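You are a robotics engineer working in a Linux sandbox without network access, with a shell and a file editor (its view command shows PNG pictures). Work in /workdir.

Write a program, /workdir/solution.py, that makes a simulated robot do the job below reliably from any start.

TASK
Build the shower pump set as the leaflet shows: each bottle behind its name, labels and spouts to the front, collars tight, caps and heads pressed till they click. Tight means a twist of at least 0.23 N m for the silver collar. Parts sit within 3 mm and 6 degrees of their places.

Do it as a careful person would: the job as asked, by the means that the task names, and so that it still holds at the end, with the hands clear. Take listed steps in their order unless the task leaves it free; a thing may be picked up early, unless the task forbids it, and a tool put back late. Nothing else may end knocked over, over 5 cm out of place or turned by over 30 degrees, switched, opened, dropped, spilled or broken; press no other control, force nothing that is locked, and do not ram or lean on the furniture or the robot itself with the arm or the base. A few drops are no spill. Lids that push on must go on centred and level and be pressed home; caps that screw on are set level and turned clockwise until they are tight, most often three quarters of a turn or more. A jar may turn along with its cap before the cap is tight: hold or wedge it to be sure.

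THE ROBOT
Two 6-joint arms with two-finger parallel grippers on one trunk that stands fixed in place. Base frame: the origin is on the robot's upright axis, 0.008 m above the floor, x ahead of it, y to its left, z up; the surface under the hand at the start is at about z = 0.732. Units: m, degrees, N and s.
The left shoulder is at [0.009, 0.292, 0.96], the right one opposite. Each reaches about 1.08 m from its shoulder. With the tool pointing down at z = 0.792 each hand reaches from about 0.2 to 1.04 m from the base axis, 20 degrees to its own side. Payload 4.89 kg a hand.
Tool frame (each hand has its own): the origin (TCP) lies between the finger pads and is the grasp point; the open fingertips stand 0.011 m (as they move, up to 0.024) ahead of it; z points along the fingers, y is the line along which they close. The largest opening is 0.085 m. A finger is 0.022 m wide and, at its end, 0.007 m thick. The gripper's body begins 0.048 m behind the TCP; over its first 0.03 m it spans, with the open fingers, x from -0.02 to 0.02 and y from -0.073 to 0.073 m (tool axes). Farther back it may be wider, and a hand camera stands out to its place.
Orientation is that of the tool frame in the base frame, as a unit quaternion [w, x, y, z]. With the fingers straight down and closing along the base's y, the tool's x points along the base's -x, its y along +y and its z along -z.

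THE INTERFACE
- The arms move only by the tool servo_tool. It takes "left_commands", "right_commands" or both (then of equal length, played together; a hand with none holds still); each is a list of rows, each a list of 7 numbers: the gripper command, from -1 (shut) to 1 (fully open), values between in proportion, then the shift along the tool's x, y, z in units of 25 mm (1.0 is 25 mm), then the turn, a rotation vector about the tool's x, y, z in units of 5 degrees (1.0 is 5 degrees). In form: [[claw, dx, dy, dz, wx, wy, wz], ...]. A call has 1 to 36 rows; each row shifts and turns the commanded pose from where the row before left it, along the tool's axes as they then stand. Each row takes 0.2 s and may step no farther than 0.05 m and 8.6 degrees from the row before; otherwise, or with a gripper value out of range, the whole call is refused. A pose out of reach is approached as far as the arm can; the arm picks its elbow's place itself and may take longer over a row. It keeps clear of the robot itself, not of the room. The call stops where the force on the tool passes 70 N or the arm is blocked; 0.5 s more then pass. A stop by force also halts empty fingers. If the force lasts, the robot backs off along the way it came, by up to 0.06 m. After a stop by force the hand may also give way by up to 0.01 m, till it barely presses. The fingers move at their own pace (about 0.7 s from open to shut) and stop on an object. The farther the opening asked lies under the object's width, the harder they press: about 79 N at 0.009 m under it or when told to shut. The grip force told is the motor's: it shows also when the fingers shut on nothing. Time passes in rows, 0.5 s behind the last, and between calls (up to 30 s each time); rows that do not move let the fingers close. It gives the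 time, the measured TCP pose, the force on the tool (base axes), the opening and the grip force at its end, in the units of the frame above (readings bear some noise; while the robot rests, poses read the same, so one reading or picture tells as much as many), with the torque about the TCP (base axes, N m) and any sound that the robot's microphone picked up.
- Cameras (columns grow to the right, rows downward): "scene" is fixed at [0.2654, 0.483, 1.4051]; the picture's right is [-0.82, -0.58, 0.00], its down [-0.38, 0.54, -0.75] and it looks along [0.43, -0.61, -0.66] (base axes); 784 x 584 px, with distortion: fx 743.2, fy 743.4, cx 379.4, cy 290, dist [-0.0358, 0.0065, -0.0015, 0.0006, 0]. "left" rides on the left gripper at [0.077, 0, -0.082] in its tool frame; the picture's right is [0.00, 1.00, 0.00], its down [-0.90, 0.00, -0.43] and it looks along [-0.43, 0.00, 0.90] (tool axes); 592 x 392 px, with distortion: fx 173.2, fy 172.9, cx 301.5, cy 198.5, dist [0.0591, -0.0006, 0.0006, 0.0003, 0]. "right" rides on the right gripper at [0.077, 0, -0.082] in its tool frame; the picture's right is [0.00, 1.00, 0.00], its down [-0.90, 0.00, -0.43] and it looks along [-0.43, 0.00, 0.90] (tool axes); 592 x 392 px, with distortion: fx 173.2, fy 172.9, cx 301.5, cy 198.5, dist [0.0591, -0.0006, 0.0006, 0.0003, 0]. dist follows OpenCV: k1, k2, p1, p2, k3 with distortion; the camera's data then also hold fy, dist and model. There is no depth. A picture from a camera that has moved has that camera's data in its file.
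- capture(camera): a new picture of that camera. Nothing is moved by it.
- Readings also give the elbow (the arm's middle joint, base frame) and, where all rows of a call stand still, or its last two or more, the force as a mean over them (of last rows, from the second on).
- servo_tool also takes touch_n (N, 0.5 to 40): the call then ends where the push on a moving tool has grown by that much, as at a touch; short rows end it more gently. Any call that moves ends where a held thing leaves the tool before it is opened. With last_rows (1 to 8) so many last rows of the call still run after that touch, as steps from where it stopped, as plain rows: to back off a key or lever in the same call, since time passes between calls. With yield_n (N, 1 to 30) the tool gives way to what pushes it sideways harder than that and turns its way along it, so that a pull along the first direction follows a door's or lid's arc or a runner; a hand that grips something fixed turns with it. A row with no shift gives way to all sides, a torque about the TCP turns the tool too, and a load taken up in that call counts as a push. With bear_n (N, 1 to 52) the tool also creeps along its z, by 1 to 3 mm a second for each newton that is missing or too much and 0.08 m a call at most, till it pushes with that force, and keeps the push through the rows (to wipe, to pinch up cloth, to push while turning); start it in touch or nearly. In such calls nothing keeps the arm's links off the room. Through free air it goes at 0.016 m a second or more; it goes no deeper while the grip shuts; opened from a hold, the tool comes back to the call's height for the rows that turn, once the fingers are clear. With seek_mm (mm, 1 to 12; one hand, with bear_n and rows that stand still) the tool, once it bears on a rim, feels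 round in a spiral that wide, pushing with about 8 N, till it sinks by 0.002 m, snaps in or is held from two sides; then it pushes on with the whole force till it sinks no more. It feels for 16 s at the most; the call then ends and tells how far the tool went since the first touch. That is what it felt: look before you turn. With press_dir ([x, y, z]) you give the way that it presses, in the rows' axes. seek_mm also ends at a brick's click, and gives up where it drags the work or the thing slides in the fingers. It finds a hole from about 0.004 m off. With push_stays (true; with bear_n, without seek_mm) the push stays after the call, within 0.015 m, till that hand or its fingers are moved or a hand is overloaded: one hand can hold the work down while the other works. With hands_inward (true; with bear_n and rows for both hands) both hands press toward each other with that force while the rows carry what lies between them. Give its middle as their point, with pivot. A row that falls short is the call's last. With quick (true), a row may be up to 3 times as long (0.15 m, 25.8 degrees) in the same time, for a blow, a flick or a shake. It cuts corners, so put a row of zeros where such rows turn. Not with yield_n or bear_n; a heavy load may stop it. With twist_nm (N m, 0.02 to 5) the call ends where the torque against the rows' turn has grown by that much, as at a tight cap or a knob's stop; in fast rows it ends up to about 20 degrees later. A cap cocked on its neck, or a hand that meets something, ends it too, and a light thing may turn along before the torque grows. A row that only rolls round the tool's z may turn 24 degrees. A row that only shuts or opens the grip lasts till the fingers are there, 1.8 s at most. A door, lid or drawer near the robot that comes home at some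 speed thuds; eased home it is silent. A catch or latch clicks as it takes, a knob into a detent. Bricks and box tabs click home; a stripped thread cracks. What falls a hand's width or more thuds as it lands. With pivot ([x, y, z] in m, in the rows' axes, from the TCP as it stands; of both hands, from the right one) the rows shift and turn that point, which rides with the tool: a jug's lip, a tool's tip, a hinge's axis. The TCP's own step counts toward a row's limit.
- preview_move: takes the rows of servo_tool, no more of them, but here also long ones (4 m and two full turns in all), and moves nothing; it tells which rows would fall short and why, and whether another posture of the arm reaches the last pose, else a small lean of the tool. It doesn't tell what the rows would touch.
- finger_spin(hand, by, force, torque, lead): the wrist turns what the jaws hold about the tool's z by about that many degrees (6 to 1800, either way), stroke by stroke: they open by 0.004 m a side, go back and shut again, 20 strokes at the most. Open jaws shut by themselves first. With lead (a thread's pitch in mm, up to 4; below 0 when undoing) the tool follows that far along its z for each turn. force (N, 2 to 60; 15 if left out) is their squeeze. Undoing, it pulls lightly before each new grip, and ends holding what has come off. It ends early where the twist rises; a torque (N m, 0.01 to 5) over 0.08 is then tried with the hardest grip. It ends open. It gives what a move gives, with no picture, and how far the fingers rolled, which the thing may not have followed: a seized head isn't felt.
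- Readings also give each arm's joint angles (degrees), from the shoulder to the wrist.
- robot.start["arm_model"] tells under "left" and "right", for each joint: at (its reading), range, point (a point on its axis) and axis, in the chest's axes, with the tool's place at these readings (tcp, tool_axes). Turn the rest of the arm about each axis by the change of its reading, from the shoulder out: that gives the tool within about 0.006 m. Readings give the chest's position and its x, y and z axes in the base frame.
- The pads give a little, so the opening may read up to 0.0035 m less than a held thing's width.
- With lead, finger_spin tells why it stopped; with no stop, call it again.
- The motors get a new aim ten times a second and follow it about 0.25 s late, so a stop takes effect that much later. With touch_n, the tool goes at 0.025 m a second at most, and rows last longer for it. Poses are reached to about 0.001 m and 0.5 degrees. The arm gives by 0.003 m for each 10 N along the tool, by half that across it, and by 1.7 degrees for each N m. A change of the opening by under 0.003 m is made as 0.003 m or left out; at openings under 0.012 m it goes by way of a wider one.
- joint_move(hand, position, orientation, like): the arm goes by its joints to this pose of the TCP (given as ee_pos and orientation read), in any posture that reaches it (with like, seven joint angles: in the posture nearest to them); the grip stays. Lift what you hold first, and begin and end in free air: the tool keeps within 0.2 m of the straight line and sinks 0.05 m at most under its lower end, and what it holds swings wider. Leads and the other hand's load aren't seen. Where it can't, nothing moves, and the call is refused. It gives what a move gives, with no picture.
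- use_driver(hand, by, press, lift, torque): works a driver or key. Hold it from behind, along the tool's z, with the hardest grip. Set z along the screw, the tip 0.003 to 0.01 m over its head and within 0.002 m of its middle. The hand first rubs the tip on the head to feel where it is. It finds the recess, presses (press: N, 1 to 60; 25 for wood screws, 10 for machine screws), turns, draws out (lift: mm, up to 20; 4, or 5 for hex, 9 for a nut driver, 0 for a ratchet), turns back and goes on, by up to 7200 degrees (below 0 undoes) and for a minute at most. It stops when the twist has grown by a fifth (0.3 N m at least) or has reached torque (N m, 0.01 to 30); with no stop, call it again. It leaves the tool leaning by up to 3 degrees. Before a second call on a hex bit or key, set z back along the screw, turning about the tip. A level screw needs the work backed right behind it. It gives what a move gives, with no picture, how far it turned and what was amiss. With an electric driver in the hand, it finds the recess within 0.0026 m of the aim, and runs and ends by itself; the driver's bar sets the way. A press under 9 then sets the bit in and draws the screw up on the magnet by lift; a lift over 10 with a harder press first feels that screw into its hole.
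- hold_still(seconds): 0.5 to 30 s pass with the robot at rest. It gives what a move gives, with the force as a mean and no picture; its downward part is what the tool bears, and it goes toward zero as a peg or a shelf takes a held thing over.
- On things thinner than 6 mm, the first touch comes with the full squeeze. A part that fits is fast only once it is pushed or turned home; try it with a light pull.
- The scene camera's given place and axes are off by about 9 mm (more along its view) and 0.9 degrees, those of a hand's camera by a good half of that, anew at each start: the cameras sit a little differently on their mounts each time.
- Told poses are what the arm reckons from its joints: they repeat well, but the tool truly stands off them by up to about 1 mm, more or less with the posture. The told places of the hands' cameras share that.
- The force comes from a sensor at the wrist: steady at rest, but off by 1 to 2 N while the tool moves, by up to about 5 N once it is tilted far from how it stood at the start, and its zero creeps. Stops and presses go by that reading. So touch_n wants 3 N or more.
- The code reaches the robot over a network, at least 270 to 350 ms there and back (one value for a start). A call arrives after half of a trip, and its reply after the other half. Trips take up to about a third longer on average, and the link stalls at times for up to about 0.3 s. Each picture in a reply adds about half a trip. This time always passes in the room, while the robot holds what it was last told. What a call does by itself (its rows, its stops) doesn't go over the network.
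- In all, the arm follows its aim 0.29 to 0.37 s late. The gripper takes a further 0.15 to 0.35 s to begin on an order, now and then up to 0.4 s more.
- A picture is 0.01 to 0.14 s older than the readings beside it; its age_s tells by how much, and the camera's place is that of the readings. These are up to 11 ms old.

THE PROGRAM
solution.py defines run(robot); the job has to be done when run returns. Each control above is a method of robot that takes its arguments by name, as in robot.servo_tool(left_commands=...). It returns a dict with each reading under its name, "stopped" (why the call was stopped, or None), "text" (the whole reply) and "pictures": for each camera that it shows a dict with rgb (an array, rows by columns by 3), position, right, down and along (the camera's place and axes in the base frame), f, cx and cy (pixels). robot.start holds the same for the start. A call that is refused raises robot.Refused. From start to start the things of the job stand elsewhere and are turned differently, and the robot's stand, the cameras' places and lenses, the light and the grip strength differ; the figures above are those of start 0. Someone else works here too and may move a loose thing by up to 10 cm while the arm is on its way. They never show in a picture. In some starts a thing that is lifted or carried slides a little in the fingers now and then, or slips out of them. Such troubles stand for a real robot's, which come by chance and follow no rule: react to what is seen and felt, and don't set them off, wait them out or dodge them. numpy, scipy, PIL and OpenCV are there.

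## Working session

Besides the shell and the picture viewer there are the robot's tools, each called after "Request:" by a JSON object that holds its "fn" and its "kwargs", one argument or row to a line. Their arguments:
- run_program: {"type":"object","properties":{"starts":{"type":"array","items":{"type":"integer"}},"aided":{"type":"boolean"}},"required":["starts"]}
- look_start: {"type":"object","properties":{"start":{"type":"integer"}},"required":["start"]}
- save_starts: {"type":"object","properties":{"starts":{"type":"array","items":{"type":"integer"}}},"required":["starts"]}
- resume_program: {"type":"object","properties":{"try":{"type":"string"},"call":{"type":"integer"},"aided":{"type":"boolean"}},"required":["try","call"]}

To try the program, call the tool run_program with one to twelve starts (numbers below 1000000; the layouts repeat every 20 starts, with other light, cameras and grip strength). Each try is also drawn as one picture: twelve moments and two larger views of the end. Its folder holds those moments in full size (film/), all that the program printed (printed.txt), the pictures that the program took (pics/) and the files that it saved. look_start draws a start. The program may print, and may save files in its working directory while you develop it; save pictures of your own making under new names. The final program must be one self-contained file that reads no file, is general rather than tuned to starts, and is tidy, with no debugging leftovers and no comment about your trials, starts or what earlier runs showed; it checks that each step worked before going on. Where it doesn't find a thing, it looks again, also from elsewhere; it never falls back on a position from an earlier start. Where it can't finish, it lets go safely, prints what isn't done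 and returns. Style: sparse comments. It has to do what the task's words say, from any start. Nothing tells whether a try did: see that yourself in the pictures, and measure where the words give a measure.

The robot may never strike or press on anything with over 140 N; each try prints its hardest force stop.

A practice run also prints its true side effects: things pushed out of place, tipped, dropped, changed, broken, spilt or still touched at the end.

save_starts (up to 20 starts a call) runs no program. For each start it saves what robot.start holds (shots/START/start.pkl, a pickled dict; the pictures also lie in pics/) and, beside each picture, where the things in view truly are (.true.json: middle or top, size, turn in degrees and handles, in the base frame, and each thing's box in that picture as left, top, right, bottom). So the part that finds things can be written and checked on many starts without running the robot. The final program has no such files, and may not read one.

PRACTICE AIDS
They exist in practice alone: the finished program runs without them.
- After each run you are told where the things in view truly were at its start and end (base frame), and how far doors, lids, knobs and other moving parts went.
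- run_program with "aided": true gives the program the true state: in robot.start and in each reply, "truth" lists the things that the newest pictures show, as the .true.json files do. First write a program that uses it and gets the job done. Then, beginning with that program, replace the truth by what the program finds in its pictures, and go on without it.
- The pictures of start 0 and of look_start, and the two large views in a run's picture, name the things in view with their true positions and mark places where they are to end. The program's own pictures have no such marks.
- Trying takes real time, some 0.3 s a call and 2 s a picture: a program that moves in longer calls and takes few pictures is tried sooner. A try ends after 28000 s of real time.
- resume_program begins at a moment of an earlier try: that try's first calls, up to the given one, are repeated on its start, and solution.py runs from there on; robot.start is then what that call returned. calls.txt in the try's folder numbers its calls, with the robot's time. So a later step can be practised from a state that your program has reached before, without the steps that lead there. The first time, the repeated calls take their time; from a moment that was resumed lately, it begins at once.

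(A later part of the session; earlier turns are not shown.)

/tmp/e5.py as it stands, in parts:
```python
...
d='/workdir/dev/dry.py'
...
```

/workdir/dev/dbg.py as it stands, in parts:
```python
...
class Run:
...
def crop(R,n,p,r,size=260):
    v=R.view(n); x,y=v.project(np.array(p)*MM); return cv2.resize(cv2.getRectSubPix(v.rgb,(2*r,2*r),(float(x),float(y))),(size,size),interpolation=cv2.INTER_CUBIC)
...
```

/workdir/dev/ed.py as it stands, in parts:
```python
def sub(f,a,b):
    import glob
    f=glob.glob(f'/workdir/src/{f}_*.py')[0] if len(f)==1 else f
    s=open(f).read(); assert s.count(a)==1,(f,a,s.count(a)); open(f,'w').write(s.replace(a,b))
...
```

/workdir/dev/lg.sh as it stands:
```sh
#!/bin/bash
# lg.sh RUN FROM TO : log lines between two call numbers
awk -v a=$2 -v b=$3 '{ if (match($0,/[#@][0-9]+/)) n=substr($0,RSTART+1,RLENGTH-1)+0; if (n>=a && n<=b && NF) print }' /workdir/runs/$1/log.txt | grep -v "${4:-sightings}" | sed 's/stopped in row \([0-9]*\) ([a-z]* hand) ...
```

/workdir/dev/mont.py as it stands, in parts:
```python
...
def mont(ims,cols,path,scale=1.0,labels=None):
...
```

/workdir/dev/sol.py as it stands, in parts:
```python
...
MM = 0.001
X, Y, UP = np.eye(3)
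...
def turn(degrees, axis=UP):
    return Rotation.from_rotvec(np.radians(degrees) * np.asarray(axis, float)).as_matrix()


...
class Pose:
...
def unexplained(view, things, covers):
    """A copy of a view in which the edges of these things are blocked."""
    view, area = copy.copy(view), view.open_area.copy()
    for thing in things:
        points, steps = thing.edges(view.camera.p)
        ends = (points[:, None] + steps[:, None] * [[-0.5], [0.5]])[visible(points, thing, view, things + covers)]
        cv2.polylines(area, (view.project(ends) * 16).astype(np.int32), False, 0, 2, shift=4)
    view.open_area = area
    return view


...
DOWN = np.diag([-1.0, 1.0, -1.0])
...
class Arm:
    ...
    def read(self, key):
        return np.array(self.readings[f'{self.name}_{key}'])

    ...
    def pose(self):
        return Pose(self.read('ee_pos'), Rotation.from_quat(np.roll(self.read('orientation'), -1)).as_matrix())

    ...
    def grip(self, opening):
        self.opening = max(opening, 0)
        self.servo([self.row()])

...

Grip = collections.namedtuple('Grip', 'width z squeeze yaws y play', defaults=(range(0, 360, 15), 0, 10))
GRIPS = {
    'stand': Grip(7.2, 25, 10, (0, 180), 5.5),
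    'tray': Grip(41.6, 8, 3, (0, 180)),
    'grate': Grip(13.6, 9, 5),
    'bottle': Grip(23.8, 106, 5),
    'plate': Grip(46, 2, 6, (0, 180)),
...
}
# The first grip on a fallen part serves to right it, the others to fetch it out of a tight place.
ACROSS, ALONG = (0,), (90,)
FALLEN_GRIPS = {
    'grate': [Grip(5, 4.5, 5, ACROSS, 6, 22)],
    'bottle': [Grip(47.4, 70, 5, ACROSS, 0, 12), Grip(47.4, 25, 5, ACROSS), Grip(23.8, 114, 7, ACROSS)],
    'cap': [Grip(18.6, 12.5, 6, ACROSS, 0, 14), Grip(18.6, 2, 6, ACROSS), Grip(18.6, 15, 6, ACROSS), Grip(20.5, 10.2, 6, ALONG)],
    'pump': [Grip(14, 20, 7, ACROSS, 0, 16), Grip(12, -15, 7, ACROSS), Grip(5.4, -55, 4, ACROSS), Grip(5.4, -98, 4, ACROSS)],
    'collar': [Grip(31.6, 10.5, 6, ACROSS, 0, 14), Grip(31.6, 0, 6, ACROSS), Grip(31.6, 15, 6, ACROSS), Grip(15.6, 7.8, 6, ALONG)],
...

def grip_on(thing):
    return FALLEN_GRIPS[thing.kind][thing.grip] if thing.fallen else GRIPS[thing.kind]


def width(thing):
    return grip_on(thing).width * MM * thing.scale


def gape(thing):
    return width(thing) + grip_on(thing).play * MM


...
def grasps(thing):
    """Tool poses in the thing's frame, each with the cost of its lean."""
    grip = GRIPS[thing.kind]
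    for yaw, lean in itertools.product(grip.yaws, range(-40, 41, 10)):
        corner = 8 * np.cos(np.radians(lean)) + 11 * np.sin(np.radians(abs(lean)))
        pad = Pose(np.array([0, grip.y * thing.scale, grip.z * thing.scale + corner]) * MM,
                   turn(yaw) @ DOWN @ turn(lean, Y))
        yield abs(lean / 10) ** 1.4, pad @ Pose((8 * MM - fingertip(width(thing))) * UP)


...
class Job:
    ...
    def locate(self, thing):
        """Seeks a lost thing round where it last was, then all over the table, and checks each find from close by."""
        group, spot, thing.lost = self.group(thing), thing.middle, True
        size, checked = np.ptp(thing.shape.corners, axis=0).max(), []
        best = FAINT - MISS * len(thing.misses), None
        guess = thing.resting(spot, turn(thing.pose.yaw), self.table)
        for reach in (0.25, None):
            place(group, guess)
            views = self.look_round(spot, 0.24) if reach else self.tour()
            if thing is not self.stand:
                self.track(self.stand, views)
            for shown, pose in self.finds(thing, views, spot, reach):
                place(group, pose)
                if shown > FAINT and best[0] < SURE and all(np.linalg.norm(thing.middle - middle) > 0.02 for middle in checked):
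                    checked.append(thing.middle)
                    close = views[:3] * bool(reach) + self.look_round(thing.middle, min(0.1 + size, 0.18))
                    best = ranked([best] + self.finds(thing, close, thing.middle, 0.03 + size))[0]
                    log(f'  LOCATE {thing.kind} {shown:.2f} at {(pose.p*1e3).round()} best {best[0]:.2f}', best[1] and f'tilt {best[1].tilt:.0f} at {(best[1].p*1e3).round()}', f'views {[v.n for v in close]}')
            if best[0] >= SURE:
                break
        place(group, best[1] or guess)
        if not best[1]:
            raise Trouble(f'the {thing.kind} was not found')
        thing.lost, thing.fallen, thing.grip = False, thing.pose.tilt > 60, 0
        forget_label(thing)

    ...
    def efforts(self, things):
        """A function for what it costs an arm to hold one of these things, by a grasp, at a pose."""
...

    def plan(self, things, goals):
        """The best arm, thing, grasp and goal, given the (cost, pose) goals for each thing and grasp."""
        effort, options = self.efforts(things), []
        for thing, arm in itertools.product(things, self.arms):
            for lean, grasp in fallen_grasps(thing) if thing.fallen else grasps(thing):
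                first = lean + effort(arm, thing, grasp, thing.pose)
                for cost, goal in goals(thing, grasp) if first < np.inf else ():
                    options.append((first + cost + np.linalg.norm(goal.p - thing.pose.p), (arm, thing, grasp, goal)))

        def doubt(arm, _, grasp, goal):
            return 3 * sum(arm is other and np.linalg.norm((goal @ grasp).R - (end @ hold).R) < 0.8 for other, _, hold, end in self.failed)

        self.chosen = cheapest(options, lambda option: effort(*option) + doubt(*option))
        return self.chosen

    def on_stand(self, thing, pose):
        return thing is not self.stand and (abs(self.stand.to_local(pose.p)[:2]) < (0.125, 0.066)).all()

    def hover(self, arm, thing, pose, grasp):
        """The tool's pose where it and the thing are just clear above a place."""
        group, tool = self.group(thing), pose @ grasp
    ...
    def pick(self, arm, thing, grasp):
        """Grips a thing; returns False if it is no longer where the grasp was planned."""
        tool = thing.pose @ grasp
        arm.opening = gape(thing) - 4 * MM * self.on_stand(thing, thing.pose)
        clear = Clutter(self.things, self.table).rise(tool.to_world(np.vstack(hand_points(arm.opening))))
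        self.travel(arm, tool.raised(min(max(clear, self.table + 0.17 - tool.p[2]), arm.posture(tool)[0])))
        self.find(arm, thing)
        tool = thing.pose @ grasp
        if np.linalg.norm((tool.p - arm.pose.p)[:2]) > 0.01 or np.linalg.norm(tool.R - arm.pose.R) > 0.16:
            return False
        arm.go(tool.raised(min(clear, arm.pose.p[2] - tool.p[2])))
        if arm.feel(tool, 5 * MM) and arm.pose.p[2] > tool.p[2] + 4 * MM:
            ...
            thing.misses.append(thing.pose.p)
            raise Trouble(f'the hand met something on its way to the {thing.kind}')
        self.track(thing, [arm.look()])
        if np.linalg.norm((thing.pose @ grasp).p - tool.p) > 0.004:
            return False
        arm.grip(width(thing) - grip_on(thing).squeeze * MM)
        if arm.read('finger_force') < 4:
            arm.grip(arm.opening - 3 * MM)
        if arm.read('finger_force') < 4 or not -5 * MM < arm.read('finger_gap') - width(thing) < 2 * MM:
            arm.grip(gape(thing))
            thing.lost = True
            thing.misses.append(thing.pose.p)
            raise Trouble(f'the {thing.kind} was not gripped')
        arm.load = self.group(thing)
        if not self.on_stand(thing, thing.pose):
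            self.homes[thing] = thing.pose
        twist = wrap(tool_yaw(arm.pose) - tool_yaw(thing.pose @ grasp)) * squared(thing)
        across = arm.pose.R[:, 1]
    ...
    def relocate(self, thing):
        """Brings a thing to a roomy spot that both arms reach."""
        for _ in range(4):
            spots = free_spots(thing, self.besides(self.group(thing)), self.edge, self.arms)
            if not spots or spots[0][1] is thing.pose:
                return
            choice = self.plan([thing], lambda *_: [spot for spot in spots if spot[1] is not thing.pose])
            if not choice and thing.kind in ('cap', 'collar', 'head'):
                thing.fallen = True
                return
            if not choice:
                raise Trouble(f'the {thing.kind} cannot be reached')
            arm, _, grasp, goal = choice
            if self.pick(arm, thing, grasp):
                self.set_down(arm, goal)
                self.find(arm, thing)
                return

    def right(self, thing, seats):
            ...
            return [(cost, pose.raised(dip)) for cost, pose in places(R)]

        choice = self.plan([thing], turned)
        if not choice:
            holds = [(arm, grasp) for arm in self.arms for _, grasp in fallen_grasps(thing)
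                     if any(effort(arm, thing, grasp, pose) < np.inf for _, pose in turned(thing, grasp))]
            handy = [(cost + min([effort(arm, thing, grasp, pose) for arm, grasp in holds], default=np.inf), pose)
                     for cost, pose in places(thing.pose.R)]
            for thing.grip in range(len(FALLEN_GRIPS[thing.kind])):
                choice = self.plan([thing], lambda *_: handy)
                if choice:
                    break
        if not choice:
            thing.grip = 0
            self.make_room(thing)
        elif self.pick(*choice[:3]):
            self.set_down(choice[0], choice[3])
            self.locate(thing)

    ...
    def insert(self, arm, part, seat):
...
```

View /workdir/pics/m.png

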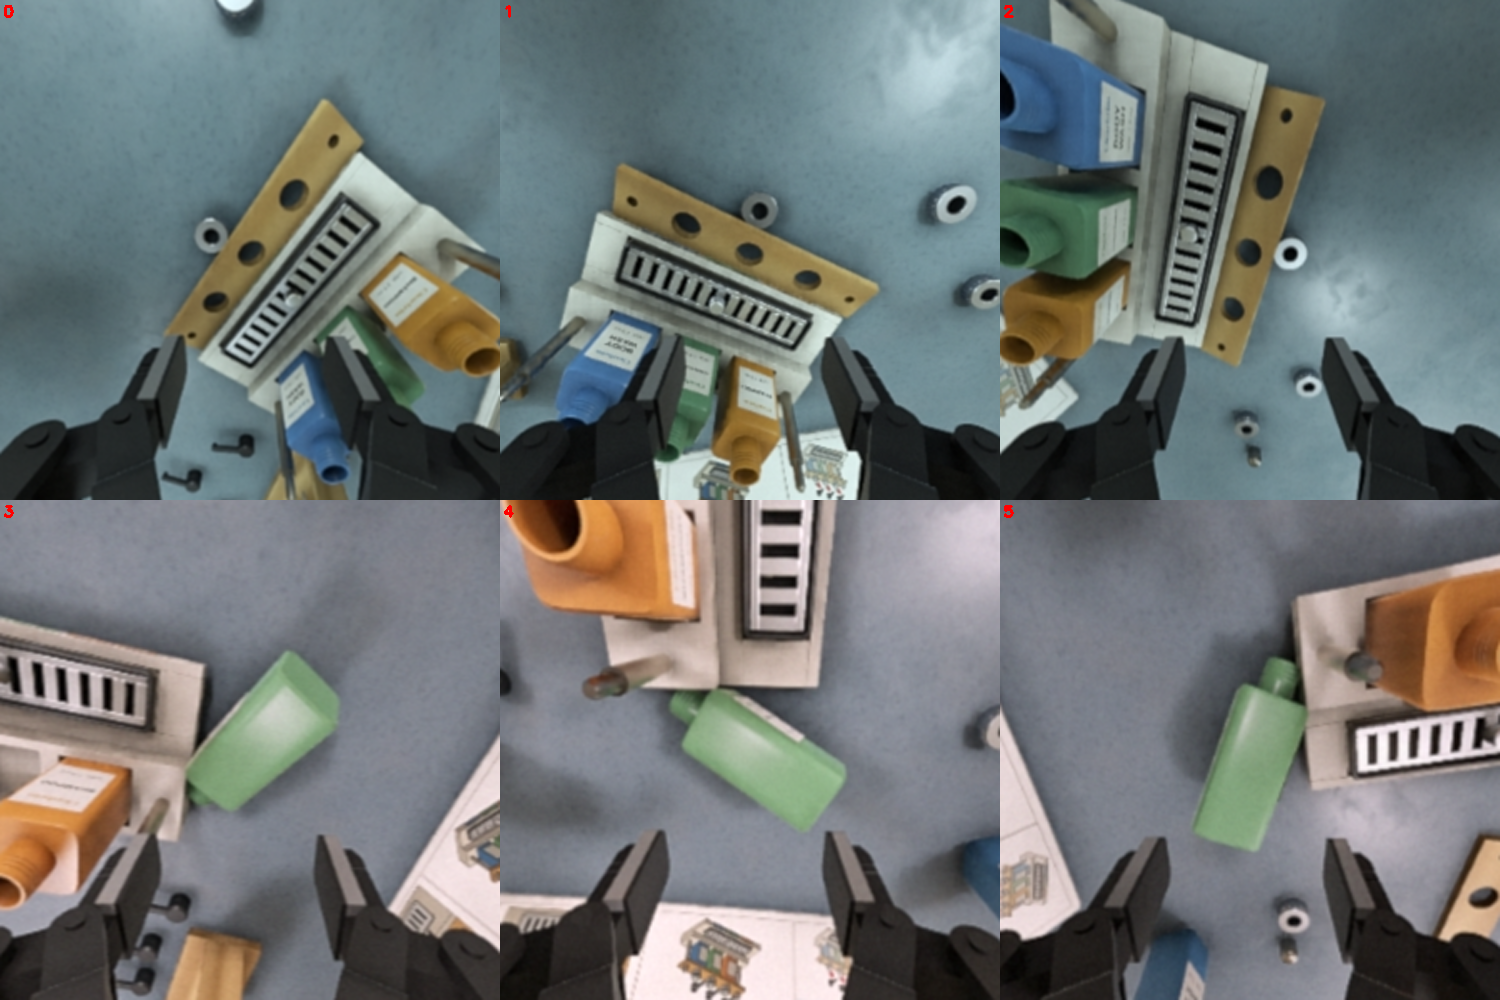

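```bash
cd /workdir && bash dev/lg.sh 028_start139 19 64 | grep -v "^fit.*track" | cut -c1-130 | head -75; bash dev/lg.sh 028_start139 114 135 | cut -c1-130| head -50
```

```text
#19 t58 r park n18 g85 -> 381.0 -620.0 1081.8 y-0.1 F -0.1 0.4 -0.3 T 0.0 gap 85.1/0  
#20 t66 l travel n32 g48 -> 562.9 155.4 904.3 y-2.2 F 0.0 -0.5 0.0 T 0.0 gap 48.4/0  
#22 t72 l go n20 g48 -> 562.7 155.7 790.5 y-2.2 F 0.2 -0.5 0.3 T -0.01 gap 48.4/0  
#23 t74 l feel n6 g48 -> 562.2 154.4 763.4 y-2.2 F 0.2 0.1 0.4 T 0.03 gap 48.4/0  
#25 t76 l grip n1 g35 -> 562.3 154.4 763.2 y-2.2 F 0.1 -0.3 0.4 T 0.01 gap 38.9/19  
insert @25 left tray 562.9 154.4 733.6 y178 t0 [0.0 -33.3 13.0 y0 t0]
#26 t80 l travel n14 g35 -> 694.0 55.3 816.5 y1.0 F 0.0 0.3 -0.6 T -0.02 gap 38.9/19  
fit8 @27 held_at tray 0.60 d 0.2 -0.1 -0.3 r 0.0 0.0 0.0
fit9 @27 held_at tray 0.60 d 0.2 -0.1 -0.5 r 0.0 0.0 0.0
fit10 @27 held_at tray 0.61 d 0.9 0.5 5.7 r 0.1 4.0 -0.0
fit11 @27 sight stand 0.84 d 0.1 0.7 1.6 r 0.3 0.1 -0.0
#28 t82 l go n2 g35 -> 695.2 55.2 809.1 y1.0 F 0.1 0.1 0.0 T 0.01 gap 38.9/19  
#29 t83 l feel n4 g35 -> 695.1 56.0 791.9 y1.0 F 0.5 -0.1 -0.3 T 0.02 gap 38.9/19  
fit12 @30 held_at tray 0.54 d 0.2 -0.1 -0.1 r -0.0 0.0 -0.0
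fit13 @30 held_at tray 0.54 d 0.2 -0.1 -0.1 r -0.0 0.0 -0.0
fit14 @30 held_at tray 0.56 d -0.1 -0.2 -0.6 r 0.0 -0.8 0.0
fit15 @30 sight stand 0.82 d 0.2 -0.4 1.0 r -0.1 0.2 -0.0
#31 t85 l align n1 g35 -> 695.1 54.5 790.8 y1.5 F 0.6 0.2 -0.1 T 0.0 gap 38.9/19  
#32 t86 l align n1 g35 -> 695.1 54.6 790.9 y1.5 F 0.3 0.3 -0.2 T 0.0 gap 38.9/20  
#33 t87 l align n1 g35 -> 695.7 55.2 789.9 y1.0 F 0.7 0.3 -0.5 T -0.01 gap 38.9/20  
#34 t90 l feel n7 g35 -> 695.0 55.5 776.3 y1.0 F 0.1 0.4 1.1 T 0.02 gap 38.9/19 STOP7 touch
release @34 left
#35 t91 l grip n1 g44 -> 695.0 55.9 776.2 y1.0 F 0.0 1.7 -0.3 T 0.03 gap 44.8/0  
#36 t93 l go n3 g44 -> 694.8 55.4 810.0 y1.0 F 0.4 0.3 -0.5 T -0.01 gap 45.1/0  
inspect @36 left tray 696.0 55.4 746.3 y-179 t0 [0.0 -33.3 13.0 y0 t0]
fit16 @37 sight stand 0.77 d 0.0 -0.6 1.0 r -0.1 0.3 -0.1
fit17 @37 <genexpr> tray 0.53 d -0.7 1.3 0.5 r -0.1 0.6 0.1
TROUBLE ('tray', 0) the tray does not sit right
== install @37 tray 0
pick @37 left tray 695.2 56.7 748.0 y-179 t1 [0.0 0.0 29.8 y180 t180]
#38 t101 l travel n33 g44 -> 696.1 57.7 903.3 y-178.6 F 0.2 -0.1 -0.4 T 0.0 gap 45.1/0  
#40 t106 l go n16 g44 -> 696.5 53.9 810.0 y-178.6 F 0.6 0.5 -0.1 T -0.01 gap 45.1/0  
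#41 t108 l feel n7 g44 -> 695.7 55.7 778.3 y-178.6 F -0.2 1.5 2.0 T 0.0 gap 44.8/0  
#43 t111 l grip n1 g35 -> 695.6 55.8 777.5 y-178.6 F 0.4 0.1 0.1 T 0.01 gap 38.9/20  
insert @43 left tray 697.7 55.8 748.0 y-179 t1 [-0.0 -33.3 13.0 y0 t0]
#44 t114 l travel n10 g35 -> 693.8 54.4 817.4 y-179.1 F 0.5 0.1 -0.9 T 0.0 gap 38.9/19  
fit31 @45 held_at tray 0.54 d 1.1 -0.0 -1.4 r -0.0 0.0 -0.0
fit32 @45 held_at tray 0.56 d 1.1 -0.0 -2.1 r -0.0 0.0 -0.0
fit33 @45 held_at tray 0.66 d 3.5 -0.1 -2.9 r 0.1 0.1 0.0
fit34 @45 sight stand 0.87 d -0.0 0.0 1.0 r 0.1 -0.1 0.1
#46 t116 l go n2 g35 -> 693.2 55.3 809.2 y-179.1 F 0.4 0.3 -0.4 T 0.01 gap 38.9/19  
#47 t117 l feel n4 g35 -> 694.1 54.5 793.6 y-178.6 F 0.3 0.3 -0.2 T -0.01 gap 38.9/19  
fit35 @48 held_at tray 0.49 d -0.1 -0.4 0.3 r 0.0 -0.0 0.0
fit36 @48 held_at tray 0.60 d -0.1 -1.2 3.6 r 0.0 -0.0 0.0
fit37 @48 held_at tray 0.68 d 0.2 -1.2 3.3 r -0.1 1.5 -0.0
fit38 @48 sight stand 0.84 d 0.3 -0.2 1.0 r 0.2 -0.1 0.0
#49 t119 l go n2 g35 -> 693.5 53.8 789.5 y-179.1 F 0.5 0.1 -0.3 T 0.01 gap 38.9/18  
#50 t120 l align n1 g35 -> 694.3 54.6 788.5 y-178.6 F 0.3 0.5 -0.2 T 0.01 gap 38.9/18  
#51 t122 l align n1 g35 -> 693.6 54.1 787.1 y-178.6 F 0.3 0.2 -0.5 T 0.0 gap 38.9/19  
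#52 t123 l feel n7 g35 -> 694.5 53.9 782.4 y-178.6 F 0.4 -0.1 0.3 T -0.01 gap 38.9/19 STOP6 touch
#53 t125 l go n2 g35 -> 693.6 54.6 788.9 y-179.1 F 0.5 0.3 -1.3 T 0.01 gap 38.9/19  
fit39 @54 held_at tray 0.59 d 0.1 0.1 0.4 r 0.0 -0.0 0.0
fit40 @54 held_at tray 0.59 d 0.0 0.1 0.3 r 0.0 -0.0 0.0
fit41 @54 held_at tray 0.65 d 0.3 -0.1 2.2 r -0.0 1.9 -0.0
fit42 @54 sight stand 0.83 d 0.0 -0.1 1.1 r 0.2 -0.1 -0.0
#55 t126 l align n1 g35 -> 692.8 54.0 787.8 y-179.1 F 0.1 0.3 -0.7 T 0.0 gap 38.9/19  
#56 t128 l align n1 g35 -> 692.9 54.0 786.8 y-178.6 F 0.6 0.2 -0.8 T 0.01 gap 38.9/19  
#57 t129 l align n1 g35 -> 693.6 53.1 785.8 y-178.6 F 0.6 0.4 -0.4 T -0.02 gap 38.9/19  
#58 t130 l feel n7 g35 -> 694.5 52.8 782.3 y-178.6 F 0.2 0.2 -0.1 T 0.02 gap 38.9/20 STOP5 touch
#59 t132 l go n2 g35 -> 692.0 54.2 788.9 y-179.2 F 0.6 0.0 -1.3 T 0.0 gap 38.9/19  
fit43 @60 held_at tray 0.58 d -1.5 0.0 0.3 r 0.0 -0.0 0.0
fit44 @60 held_at tray 0.58 d -1.5 0.0 0.5 r 0.0 -0.0 0.0
fit45 @60 held_at tray 0.62 d -1.4 0.1 0.9 r 0.0 0.9 0.0
fit46 @60 sight stand 0.83 d -0.2 0.1 1.3 r 0.2 -0.1 0.0
#61 t134 l align n1 g35 -> 692.7 54.8 788.0 y-178.6 F 0.5 0.0 -0.8 T 0.01 gap 38.9/18  
#62 t135 l align n1 g35 -> 692.9 54.8 786.9 y-178.7 F 0.3 0.1 -0.5 T 0.02 gap 38.9/19  
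#63 t136 l align n1 g35 -> 692.8 54.9 785.8 y-178.7 F 0.5 0.4 -0.3 T 0.02 gap 38.9/19  
#64 t138 l feel n7 g35 -> 692.6 55.0 779.8 y-178.7 F 0.2 0.3 0.2 T 0.01 gap 38.9/19 STOP6 touch
#114 t197 l go n2 g35 -> 692.4 52.7 788.7 y-178.8 F 0.5 0.0 -0.9 T 0.0 gap 38.9/19  
TROUBLE ('tray', 0) the tray does not go into its seat
set_down @114 left [563.0 155.6 733.6 y178 t0]
#115 t201 l travel n13 g35 -> 561.5 155.7 780.6 y178.1 F 0.5 0.2 -0.4 T 0.02 gap 38.9/19  
fit83 @116 held_at tray 0.54 d 1.7 0.2 -0.8 r 0.0 -0.0 -0.0
fit84 @116 held_at tray 0.54 d 1.7 0.2 -1.2 r 0.0 -0.0 -0.0
fit85 @116 held_at tray 0.61 d 4.2 0.4 -2.8 r 0.1 -0.1 -0.0
#117 t203 l go n2 g35 -> 562.3 154.8 775.2 y178.1 F 0.7 0.1 -0.5 T 0.02 gap 38.9/19  
#118 t204 l feel n2 g35 -> 561.9 154.7 769.7 y178.0 F 0.8 0.4 -0.5 T 0.01 gap 38.9/19  
#119 t206 l feel n7 g35 -> 563.1 154.9 764.5 y178.1 F 0.4 0.2 0.3 T -0.01 gap 38.9/19 STOP7 touch
release @119 left
#120 t208 l grip n1 g44 -> 561.6 155.2 764.5 y178.1 F 0.5 0.3 -0.1 T -0.01 gap 45.1/0  
#121 t210 l go n3 g44 -> 562.5 155.1 790.4 y178.1 F 0.3 0.3 -1.0 T -0.02 gap 45.1/0  
== install @121 tray 0
pick @121 right tray 563.0 155.6 733.6 y178 t0 [0.0 0.0 29.8 y180 t180]
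#122 t218 l park n36 g44 -> 389.4 593.2 1080.9 y-9.5 F 0.3 -0.2 -0.3 T 0.0 gap 45.1/0  
#123 t220 l park n4 g44 -> 378.9 618.4 1081.0 y0.3 F 0.6 -0.2 -0.6 T 0.01 gap 45.1/0  
#124 t229 r travel n36 g48 -> 460.2 -279.9 905.2 y77.8 F -0.1 0.6 -0.1 T -0.02 gap 48.4/0  
#125 t233 r travel n16 g48 -> 562.2 156.2 905.3 y177.9 F 0.4 -0.1 -0.1 T -0.01 gap 48.4/0  
fit86 @126 track tray 0.62 d 3.0 1.9 0.0 r -0.0 0.0 -0.3
#127 t238 r go n20 g48 -> 560.4 154.0 789.8 y177.9 F 0.0 -0.3 -0.1 T 0.02 gap 48.4/0  
#128 t240 r feel n6 g48 -> 559.7 153.5 763.8 y177.9 F 0.4 0.2 0.1 T 0.0 gap 48.4/0  
fit87 @129 track tray 0.60 d 0.5 -0.8 0.0 r 0.0 -0.0 0.2
#130 t242 r grip n1 g35 -> 559.7 153.5 764.0 y177.9 F 0.1 0.1 1.2 T 0.01 gap 38.9/19  
insert @130 right tray 559.4 153.5 733.6 y178 t0 [0.0 -33.3 13.0 y180 t0]
#131 t251 r travel n36 g35 -> 670.4 77.2 817.4 y29.3 F 0.0 0.1 -0.6 T -0.01 gap 38.9/20  
#132 t253 r travel n9 g35 -> 694.6 56.0 817.6 y1.4 F -0.2 0.6 -0.6 T -0.01 gap 38.9/19  
fit88 @133 track stand 0.81 d 1.6 -0.5 0.0 r -0.0 0.0 0.1
fit89 @133 held_at tray 0.62 d -0.9 0.1 -0.4 r 0.0 0.0 -0.0
fit90 @133 held_at tray 0.62 d -0.9 0.1 -0.7 r 0.0 0.0 -0.0
fit91 @133 held_at tray 0.63 d -1.1 -0.0 -1.0 r 0.0 -0.6 0.0
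fit92 @133 sight stand 0.88 d -0.0 -0.4 0.5 r -0.0 0.2 -0.2
#134 t255 r go n2 g35 -> 696.8 53.9 810.4 y0.9 F 0.1 0.8 -0.9 T 0.02 gap 38.9/19  
#135 t257 r feel n4 g35 -> 696.1 53.9 791.3 y1.4 F 0.2 0.1 -0.2 T 0.0 gap 38.9/20  
```

```bash
cd /workdir && bash dev/lg.sh 028_start138 151 180 | cut -c1-130 | head -48
```

```text
#151 t398 l travel n36 g28 -> 687.1 238.7 912.2 y-150.6 F -0.3 -0.2 0.1 T 0.02 gap 28.0/0  
#152 t399 l travel n1 g28 -> 687.1 238.6 912.2 y-150.5 F -0.2 -0.2 -0.1 T 0.03 gap 28.0/0  
fit116 @153 track cap 0.42 d 0.3 -0.3 0.0 r 0.0 0.0 0.0
fit117 @153 track cap 0.43 d 0.3 -0.3 0.0 r 0.0 0.0 0.0
#154 t404 l go n16 g28 -> 687.2 238.4 806.8 y-150.8 F -0.3 -0.2 0.1 T 0.02 gap 28.0/0  
#155 t407 l feel n8 g28 -> 687.4 238.3 771.1 y-150.8 F -0.5 0.3 0.1 T 0.02 gap 28.0/0  
fit122 @156 track cap 0.01 d -1.9 -1.6 0.0 r 0.0 0.0 0.0
fit123 @156 track cap 0.01 d 3.3 -5.8 0.0 r 0.0 0.0 0.0
#157 t409 l grip n1 g9 -> 687.4 238.3 771.1 y-150.8 F -0.8 0.1 0.1 T 0.02 gap 8.4/0  
#158 t411 l grip n1 g6 -> 687.4 238.3 771.1 y-150.8 F -0.7 0.1 0.1 T 0.02 gap 6.4/0  
#159 t413 l grip n1 g28 -> 687.4 238.3 771.1 y-150.8 F -0.7 0.1 0.1 T 0.02 gap 28.4/0  
TROUBLE ('cap', 0) the cap was not gripped
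locate @159 cap 686.9 238.6 742.7 y-1 t0
#160 t418 l travel n22 g60 -> 686.1 238.4 982.1 y-79.9 F 0.2 0.1 -0.2 T 0.01 gap 60.4/0  
#162 t423 l travel n17 g60 -> 687.7 239.1 982.3 y-0.1 F -0.2 0.1 -0.3 T 0.0 gap 60.4/0  
#164 t428 l travel n17 g60 -> 686.8 238.7 983.5 y80.0 F -0.3 0.7 0.1 T 0.01 gap 60.4/0  
#166 t441 l park n21 g60 -> 379.3 620.5 1078.7 y0.1 F 0.2 -0.6 -0.4 T 0.01 gap 60.4/0  
#167 t450 r travel n36 g60 -> 567.6 -136.4 911.1 y-63.0 F -0.3 -0.4 -0.4 T -0.01 gap 60.4/0  
#168 t454 r travel n13 g60 -> 620.1 -5.6 862.7 y-79.9 F -0.1 0.5 0.7 T 0.0 gap 60.4/0  
#170 t459 r travel n17 g60 -> 621.5 -7.5 863.7 y0.1 F -0.9 0.7 0.4 T 0.01 gap 60.4/0  
#172 t464 r travel n17 g60 -> 620.7 -6.6 863.9 y80.0 F 0.0 0.8 0.2 T 0.0 gap 60.4/0  
LOCATE cap 0.55 at [611.  -5. 779.] best 0.23 tilt 88 at [622. -38. 781.] views [161, 163, 165, 169, 171, 173]
#174 t478 r park n28 g60 -> 378.3 -619.8 1080.9 y-0.2 F 0.2 0.6 -0.3 T 0.01 gap 60.4/0  
#175 t487 l travel n36 g60 -> 751.7 297.0 911.9 y-80.0 F -0.2 0.5 -0.1 T 0.02 gap 60.4/0  
#176 t490 l travel n9 g60 -> 751.4 297.1 861.7 y-80.0 F -0.2 0.2 0.2 T 0.02 gap 60.4/0  
#178 t495 l travel n17 g60 -> 753.0 298.2 863.9 y-0.2 F -0.5 0.1 -0.3 T 0.02 gap 60.4/0  
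#180 t500 l travel n17 g60 -> 753.3 298.3 862.8 y80.2 F -0.6 -0.1 0.2 T 0.02 gap 60.4/0  
LOCATE cap 0.53 at [753. 298. 743.] best 0.48 tilt 0 at [753. 299. 743.] views [161, 163, 165, 177, 179, 181]
```

```bash
cd /workdir && cat dev/ed.py && cat > /tmp/e.py <<'E'
import sys; sys.path.insert(0,'dev')
from ed import *
sub('d',"'width z squeeze yaws y play', defaults=(range(0, 360, 15), 0, 10))","'width z squeeze yaws y play x', defaults=(range(0, 360, 15), 0, 10, 0))")
sub('d',"# The first grip on a fallen part","""# Grips by a wall or through holes, to fetch a part that lies against something.
INNER_GRIPS = {
    'tray': [Grip(2.5, 7, 3, (0, 180), y) for y in (-19.6, 19.6)],
    'plate': [Grip(15.5, 2, 6, (0, 180), y, 8) for y in (-15.2, 15.2)] + [Grip(47, 2, 6, (90, 270), 0, 8, x) for x in (-31, 31)],
}
# The first grip on a fallen part""")
sub('d',"""def grip_on(thing):
    return FALLEN_GRIPS[thing.kind][thing.grip] if thing.fallen else GRIPS[thing.kind]
""","""def grips(thing):
    return FALLEN_GRIPS[thing.kind] if thing.fallen else [GRIPS[thing.kind], *INNER_GRIPS.get(thing.kind, ())]


def grip_on(thing):
    return grips(thing)[thing.grip]
""")
sub('d',"""    grip = GRIPS[thing.kind]
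    for yaw, lean""","""    grip = grip_on(thing)
    for yaw, lean""")
sub('d',"""        pad = Pose(np.array([0, grip.y * thing.scale, grip.z * thing.scale + corner]) * MM,
                   turn(yaw) @ DOWN @ turn(lean, Y))""","""        pad = Pose((np.array([grip.x, grip.y, grip.z]) * thing.scale + corner * UP) * MM, turn(yaw) @ DOWN @ turn(lean, Y))""")
sub('e',"""        effort, options = self.efforts(things), []
""","""        for thing in things:
            thing.grip = grip
        effort, options = self.efforts(things), []
""")
sub('e',"def plan(self, things, goals):","def plan(self, things, goals, grip=0):")
sub('e',"""        return self.chosen

""","""        return self.chosen

    def plan_fetch(self, thing, goals):
        \"\"\"A plan that moves a thing by the first of its grips that has room.\"\"\"
        return next(filter(None, (self.plan([thing], lambda *_: goals, grip) for grip in range(len(grips(thing))))), None)

""")
sub('e',"choice = self.plan([thing], lambda *_: [spot for spot in spots if spot[1] is not thing.pose])","choice = self.plan_fetch(thing, [spot for spot in spots if spot[1] is not thing.pose])")
sub('e',"""            for thing.grip in range(len(FALLEN_GRIPS[thing.kind])):
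                choice = self.plan([thing], lambda *_: handy)
                if choice:
                    break
        if not choice:
            thing.grip = 0
""","""            choice = self.plan_fetch(thing, handy)
        if not choice:
""")
sub('e',"arm.opening = gape(thing) - 4 * MM * self.on_stand(thing, thing.pose)","arm.opening = gape(thing) - 4 * MM * (self.on_stand(thing, thing.pose) and grip_on(thing).play >= 10)")
sub('e',"""        if arm.read('finger_force') < 4 or not -5 * MM < arm.read('finger_gap') - width(thing) < 2 * MM:
""","""        widest = width(thing) * (1.08 if thing.fallen or thing.grip else 1) + 2 * MM
        if arm.read('finger_force') < 4 or not width(thing) - 5 * MM < arm.read('finger_gap') < widest:
""")
sub('e',"thing.lost, thing.fallen, thing.grip = False, thing.pose.tilt > 60, 0","thing.lost, thing.fallen, thing.grip = False, thing.pose.tilt > 60 and thing.kind in FALLEN_GRIPS, 0")
E
python /tmp/e.py && python build.py runs/028_start137 167 && grep -n "" runs/028_start137/calls.txt | sed -n '190,200p' | cut -c1-100; cat build.py | head -40
```

```text
def sub(f,a,b):
    import glob
    f=glob.glob(f'/workdir/src/{f}_*.py')[0] if len(f)==1 else f
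    s=open(f).read(); assert s.count(a)==1,(f,a,s.count(a)); open(f,'w').write(s.replace(a,b))
def method(f,name,new,indent='    '):
    import glob,re
    f=glob.glob(f'/workdir/src/{f}_*.py')[0]; s=open(f).read()
    m=re.search(rf'^{indent}def {name}\(.*\n(?:(?:{indent}    .*)?\n)*?(?=\n*(?:{indent}\S|\S|\Z))',s,re.M); assert m,name
    open(f,'w').write(s[:m.start()]+new.lstrip('\n')+s[m.end():])
# python build.py [final | RUN_DIR CALL] [hook.py]
import glob,sys,pickle,base64
s=''.join(open(f).read() for f in sorted(glob.glob('/workdir/src/[a-z]_*.py'))); a=sys.argv[1:]
if a[:1]!=['final']:
    s+=open('/workdir/dev/debug.py').read()
    if a and a[-1].endswith('.py'): s+=open(a.pop()).read()
    if a: s+=f"STATE = {base64.b64encode(pickle.load(open(f'/workdir/runs/{a[0]}/dbg.pkl','rb'))['states'][int(a[1])])!r}\n"
else: s=''.join(l for l in s.splitlines(True) if not l.lstrip().startswith('log('))
compile(s,'solution.py','exec'); open('/workdir/solution.py','w').write(s)Traceback (most recent call last):
  File "/workdir/build.py", line 7, in <module>
    if a: s+=f"STATE = {base64.b64encode(pickle.load(open(f'/workdir/runs/{a[0]}/dbg.pkl','rb'))['states'][int(a[1])])!r}\n"
                                                     ~~~~^^^^^^^^^^^^^^^^^^^^^^^^^^^^^^^^^^^^^^
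FileNotFoundError: [Errno 2] No such file or directory: '/workdir/runs/runs/028_start137/dbg.pkl'
```

```bash
cd /workdir && python build.py 028_start137 167 && tail -4 runs/028_start137/calls.txt | cut -c1-100
```

```text
165 399.8 s capture
166 404.6 s servo_tool
167 404.9 s capture
168 439.8 s servo_tool
```

Request:
{"fn": "resume_program", "kwargs": {
  "try": "028_start137",
  "call": 167
}}

```text
start 137: the program crashed; ended at 444 s after 14 calls; force stops 0; side effects: none; picture: runs/029_start137/film.png
truly, at the start (base frame, m): pump stand middle [0.724, -0.068, 0.811], turned -100.0 degrees; black drip tray middle [0.452, -0.178, 0.755], turned -105.0 degrees; drip grate middle [0.584, -0.12, 0.758], turned -87.0 degrees; shampoo refill bottle middle [0.74, 0.327, 0.806], turned 110.0 degrees; white pump middle [0.758, -0.261, 0.833], turned -96.0 degrees; conditioner refill bottle middle [0.789, 0.131, 0.806], turned -118.0 degrees; white pump middle [0.753, -0.304, 0.833], turned -96.0 degrees; body wash refill bottle middle [0.71, 0.182, 0.806], turned -84.0 degrees; white pump middle [0.749, -0.347, 0.833], turned -96.0 degrees; bamboo top plate middle [0.483, 0.113, 0.751], turned -110.0 degrees; silver collar middle [0.592, 0.024, 0.754], turned -86.0 degrees; black pump head middle [0.647, -0.24, 0.756], turned -87.0 degrees; silver collar middle [0.582, 0.184, 0.754], turned -81.0 degrees; black pump head middle [0.589, -0.313, 0.756], turned -107.0 degrees; silver collar middle [0.662, 0.239, 0.754], turned -84.0 degrees; black pump head middle [0.66, -0.376, 0.756], turned 131.0 degrees
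truly, at the end (base frame, m): pump stand middle [0.695, -0.025, 0.811], turned -115.0 degrees; black drip tray middle [0.665, -0.011, 0.768], turned -115.0 degrees; drip grate middle [0.665, -0.011, 0.775], turned 65.0 degrees; shampoo refill bottle middle [0.75, 0.015, 0.819], turned -115.0 degrees; white pump middle [0.758, -0.261, 0.833], turned -96.0 degrees; conditioner refill bottle middle [0.725, -0.038, 0.819], turned -114.0 degrees; white pump middle [0.753, -0.304, 0.833], turned -96.0 degrees; body wash refill bottle middle [0.7, -0.093, 0.819], turned -115.0 degrees; white pump middle [0.749, -0.347, 0.833], turned -96.0 degrees; bamboo top plate middle [0.622, 0.018, 0.751], turned -115.0 degrees; silver collar middle [0.583, 0.027, 0.754], turned -86.0 degrees; black pump head middle [0.647, -0.24, 0.756], turned -87.0 degrees; silver collar middle [0.582, 0.184, 0.754], turned -81.0 degrees; black pump head middle [0.589, -0.313, 0.756], turned -107.0 degrees; silver collar middle [0.662, 0.239, 0.754], turned -84.0 degrees; black pump head middle [0.66, -0.376, 0.756], turned 131.0 degrees
@8 ('plate', 0) Trying again: the plate was not gripped.
Traceback (most recent call last):
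  File "solution.py", line 1823, in run
    try: _run(Spy(robot))
         ~~~~^^^^^^^^^^^^
  File "solution.py", line 1742, in run
    job.work()
    ~~~~~~~~^^
  File "solution.py", line 1733, in work
    self.persist(lambda _: self.install(*self.steps[0]))
    ~~~~~~~~~~~~^^^^^^^^^^^^^^^^^^^^^^^^^^^^^^^^^^^^^^^^
  File "solution.py", line 1719, in persist
    self.recover()
    ~~~~~~~~~~~~^^
  File "solution.py", line 1710, in recover
    self.locate(thing)
    ~~~~~~~~~~~^^^^^^^
  File "solution.py", line 1796, in g
    try: r = f(s, *a)
             ~^^^^^^^
  File "solution.py", line 1227, in locate
    for shown, pose in self.finds(thing, views, spot, reach):
                       ~~~~~~~~~~^^^^^^^^^^^^^^^^^^^^^^^^^^^
  File "solution.py", line 1213, in finds
    return ranked((shown - self.scenery(thing, pose) - MISS * sum(np.linalg.norm(pose.p - p) < 0.015 for p in thing.misses), pose)
  File "solution.py", line 37, in ranked
    return sorted(entries, key=lambda entry: -entry[0])
  File "solution.py", line 1213, in <genexpr>
    return ranked((shown - self.scenery(thing, pose) - MISS * sum(np.linalg.norm(pose.p - p) < 0.015 for p in thing.misses), pose)
                           ~~~~~~~~~~~~^^^^^^^^^^^^^
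  File "solution.py", line 1193, in scenery
    return max(fit([Thing(thing.kind, pose, self.scale)], *self.first_sight, spread(1, 1, 1))[0] - 0.15, 0)
               ~~~^^^^^^^^^^^^^^^^^^^^^^^^^^^^^^^^^^^^^^^^^^^^^^^^^^^^^^^^^^^^^^^^^^^^^^^^^^^
  File "solution.py", line 1786, in fit
    f = frame or group[0].pose; ch = pose @ group[0].pose.inverse(); T = turn(tool_yaw(views[-1].tool))
                                                                                       ~~~~~^^^^
IndexError: list index out of range
```

```bash
cd /workdir && bash dev/lg.sh 029_start137 0 14; cat dev/debug.py; cat > /tmp/v.py <<'E'
import sys; sys.path.insert(0,'dev')
from dbg import *
R=Run('029_start137')
ns=[v['n'] for v in R.d['views']]
ims=[crop(R,n,(621,19,756),120,500) for n in ns[:3]]
mont(ims,3,'/workdir/pics/m.png')
E
OMP_NUM_THREADS=1 python /tmp/v.py
```

```text
== install @0 plate 0
relocate @0 plate 621.2 19.2 755.8 y65 t0
pick @0 left plate 621.2 19.2 755.8 y65 t0 [-29.7 -2.3 25.0 y90 t170]
#1 t416 l travel n22 g53 -> 611.2 -9.3 915.9 y-24.7 F 0.7 -0.3 0.6 T -0.01 gap 52.8/0  
fit0 @2 track plate 0.71 d -0.1 -0.7 0.0 r 0.0 0.0 -0.2
#3 t420 l go n14 g53 -> 610.7 -8.8 806.8 y-24.7 F 0.5 -0.5 0.6 T 0.0 gap 52.8/0  
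#4 t422 l feel n6 g53 -> 610.6 -9.1 779.9 y-24.7 F 0.9 -0.4 1.1 T 0.0 gap 52.8/0  
fit1 @5 track plate 0.46 d -2.0 -1.9 0.0 r 0.0 0.0 0.2
fit2 @5 track plate 0.46 d -2.0 -1.9 0.0 r 0.0 0.0 0.2
#6 t424 l grip n1 g39 -> 610.5 -9.1 779.9 y-24.7 F 0.6 -0.2 0.8 T -0.01 gap 38.8/0  
#7 t426 l grip n1 g36 -> 610.5 -9.1 779.9 y-24.7 F 0.8 -0.2 0.5 T 0.0 gap 36.0/0  
#8 t428 l grip n1 g53 -> 610.5 -9.1 779.9 y-24.7 F 0.7 0.1 0.6 T 0.0 gap 52.8/0  
TROUBLE ('plate', 0) the plate was not gripped
locate @8 plate 618.2 17.7 755.8 y65 t0
#9 t433 l travel n19 g60 -> 618.0 16.9 987.3 y-79.9 F 0.8 -0.4 -0.6 T -0.02 gap 60.0/0  
#11 t438 l travel n17 g60 -> 618.3 17.9 985.7 y-0.3 F 0.5 -0.2 -0.3 T 0.0 gap 60.0/0  
#13 t443 l travel n17 g60 -> 617.9 18.1 986.3 y79.9 F 0.8 -0.1 0.1 T -0.01 gap 60.0/0  
Traceback (most recent call last):
File "solution.py", line 1823, in run
try: _run(Spy(robot))
~~~~^^^^^^^^^^^^
File "solution.py", line 1742, in run
job.work()
~~~~~~~~^^
File "solution.py", line 1733, in work
self.persist(lambda _: self.install(*self.steps[0]))
~~~~~~~~~~~~^^^^^^^^^^^^^^^^^^^^^^^^^^^^^^^^^^^^^^^^
File "solution.py", line 1719, in persist
self.recover()
~~~~~~~~~~~~^^
File "solution.py", line 1710, in recover
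self.locate(thing)
~~~~~~~~~~~^^^^^^^
File "solution.py", line 1796, in g
try: r = f(s, *a)
~^^^^^^^
File "solution.py", line 1227, in locate
for shown, pose in self.finds(thing, views, spot, reach):
~~~~~~~~~~^^^^^^^^^^^^^^^^^^^^^^^^^^^
File "solution.py", line 1213, in finds
return ranked((shown - self.scenery(thing, pose) - MISS * sum(np.linalg.norm(pose.p - p) < 0.015 for p in thing.misses), pose)
for shown, pose in found)
File "solution.py", line 37, in ranked
return sorted(entries, key=lambda entry: -entry[0])
File "solution.py", line 1213, in <genexpr>
return ranked((shown - self.scenery(thing, pose) - MISS * sum(np.linalg.norm(pose.p - p) < 0.015 for p in thing.misses), pose)
~~~~~~~~~~~~^^^^^^^^^^^^^
File "solution.py", line 1193, in scenery
return max(fit([Thing(thing.kind, pose, self.scale)], *self.first_sight, spread(1, 1, 1))[0] - 0.15, 0)
~~~^^^^^^^^^^^^^^^^^^^^^^^^^^^^^^^^^^^^^^^^^^^^^^^^^^^^^^^^^^^^^^^^^^^^^^^^^^^
File "solution.py", line 1786, in fit
f = frame or group[0].pose; ch = pose @ group[0].pose.inverse(); T = turn(tool_yaw(views[-1].tool))
~~~~~^^^^
IndexError: list index out of range
cpu 11


# ---- practice harness ----
import pickle, sys, time, base64, traceback
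LOG = open('log.txt', 'w'); FITS = []; VIEWS = []; STATES = {}; TRUTH = {}; EXTRA = []; STATE = None; HOOK = None
def log(*a): print(*a, file=LOG, flush=True)
def mm(v): return ' '.join(f'{x*1e3:.1f}' for x in v)
def snap(t): return (t.kind, t.pose.p.copy(), t.pose.R.copy(), t.scale)
SERVO = "servo"
class Done(Exception): pass
class Spy:
    def __init__(s, r): s.r, s.start, s.Refused, s.n = r, r.start, r.Refused, 0
    def capture(s, **k):
        s.n += 1; r = s.r.capture(**k); TRUTH[s.n] = r.get('truth'); return r
    def __getattr__(s, name):
        def call(**k):
            r = getattr(s.r, name)(**k); s.n += 1
            h = 'left' if 'left_commands' in k else 'right'; q = r[h + '_orientation']; rows = k.get(h + '_commands', [[0]])
            R = Rotation.from_quat(np.roll(q, -1)).as_matrix()
            log(f"   #{s.n} t{r['t']:.0f} {h[0]} {next(n for k in (2, 3, 4) if (n := sys._getframe(k).f_code.co_name) != SERVO)} n{len(rows)} g{(rows[-1][0]+1)*42.5:.0f}", *[f'{a}={b}' for a, b in k.items() if 'comm' not in a], '->', mm(r[h + '_ee_pos']),
                f'y{wrap(tool_yaw(Pose(R=R))):.1f}', 'F', *r[h + '_contact_force'], 'T', r[h + '_ft_torque'][2], f"gap {r[h+'_finger_gap']*1e3:.1f}/{r[h+'_finger_force']:.0f}", (r['stopped'] or '')[:70], r.get('heard') or '')
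            if 'out of reach' in r['text']: log('TEXT', r['text'][:600].replace('\n', ' '))
            return r
        return call
_look = Arm.look
def look(s):
    v = _look(s); v.n = s.robot.n
    VIEWS.append(dict(n=v.n, hand=s.name, tool=(v.tool.p, v.tool.R), gap=float(v.gap), told=(v.told.p, v.told.R), focal=v.focal, centre=v.centre, dist=v.dist, mount=s.mount, png=cv2.imencode('.png', v.rgb)[1]))
    return v
Arm.look = look
_fit = fit
def fit(group, views, others, slack, frame=None):
    shown, pose = _fit(group, views, others, slack, frame); who = sys._getframe(1).f_code.co_name
    if len(views) < 3:
        FITS.append(dict(who=who, n=[v.n for v in views], group=[snap(t) for t in group], others=[snap(t) for t in others if t not in group], slack=slack, frame=frame and (frame.p, frame.R), shown=shown, pose=(pose.p, pose.R)))
        f = frame or group[0].pose; ch = pose @ group[0].pose.inverse(); T = turn(tool_yaw(views[-1].tool))
        if who != 'sightings' or shown > .3: log(f'  fit{len(FITS)-1} @{views[-1].n} {who} {group[0].kind} {shown:.2f} d', mm((ch.to_world(f.p) - f.p) @ T), 'r', mm(Rotation.from_matrix(ch.R).as_rotvec(degrees=True) @ T / 1e3))
    return shown, pose
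def traced(name):
    f = getattr(Job, name)
    def g(s, *a):
        if name == 'install':
            STATES[s.robot.n] = pickle.dumps(dict(things=[snap(t) + (dict(t.patches, colour=t.colour),) for t in s.things], built=[s.things.index(t) for t in s.built], steps=s.steps, thread=s.thread, table=s.table, scale=s.scale, edge=(s.edge.p, s.edge.R),
                homes={s.things.index(t): (p.p, p.R) for t, p in s.homes.items()}, mounts=[m.mount for m in s.arms], opening=[m.opening for m in s.arms]))
        log(('\n== ' if name == 'install' else ' ') + name, f'@{s.robot.n}', *[x.name if isinstance(x, Arm) else f'{x.kind} {mm(x.pose.p)} y{x.pose.yaw:.0f} t{x.pose.tilt:.0f}' if isinstance(x, Thing) else f'[{mm(x.p)} y{x.yaw:.0f} t{x.tilt:.0f}]' if isinstance(x, Pose) else x for x in a if not isinstance(x, (View, list))])
        try: r = f(s, *a)
        except Trouble as e:
            if name in ('install', 'survey'): log('TROUBLE', a, e); print(f'@{s.robot.n}', a, end=' ')
            raise
        if name == 'inspect':
            o = (s.stand.pose @ a[2]).inverse() @ a[1].pose; log('  OFF', a[1].kind, mm(a[2].R @ o.p), f'{o.yaw:.1f}')
        if name == 'survey': log(f'table {s.table:.4f} scale {s.scale:.3f}', *[f'\n  {t.kind} {mm(t.pose.p)} {t.pose.yaw:.0f}' for t in s.things])
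        return r
    setattr(Job, name, g)
for _n in 'survey install pick insert release tighten press inspect relocate set_down right locate review straighten read_label'.split():
    if hasattr(Job, _n): traced(_n)
_init = Job.__init__
def init(s, robot):
    _init(s, robot)
    if STATE:
        d = pickle.loads(base64.b64decode(STATE))
        for k, p, R, c, col in d['things']: s.things.append(Thing(k, Pose(p, R), c)); s.things[-1].colour = col.pop('colour'); s.things[-1].patches.update(col)
        s.first_sight = [], []; s.has_room = d['steps'][0] not in (('tray', 0), ('grate', 0), ('bottle', 0)); s.thread = d.get('thread', 1000)
        for t in s.things: t.fallen = t.pose.tilt > 60
        s.built = [s.things[i] for i in d['built']]; s.stand = s.built[0]; s.steps, s.table, s.scale, s.edge = d['steps'], d['table'], d['scale'], Pose(*d['edge'])
        s.homes = {s.things[i]: Pose(*p) for i, p in d['homes'].items()}
        for a, m, o in zip(s.arms, d['mounts'], d['opening']): a.mount[:] = m; a.opening = o
    if HOOK: HOOK(s)
Job.__init__ = init
_run = run
def run(robot):
    t0 = time.process_time()
    try: _run(Spy(robot))
    except Done: pass
    except Exception: log(traceback.format_exc()); raise
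    finally:
        pickle.dump(dict(fits=FITS, views=VIEWS, states=STATES, truth=TRUTH, extra=EXTRA), open('dbg.pkl', 'wb')); log(f'cpu {time.process_time()-t0:.0f}')
```

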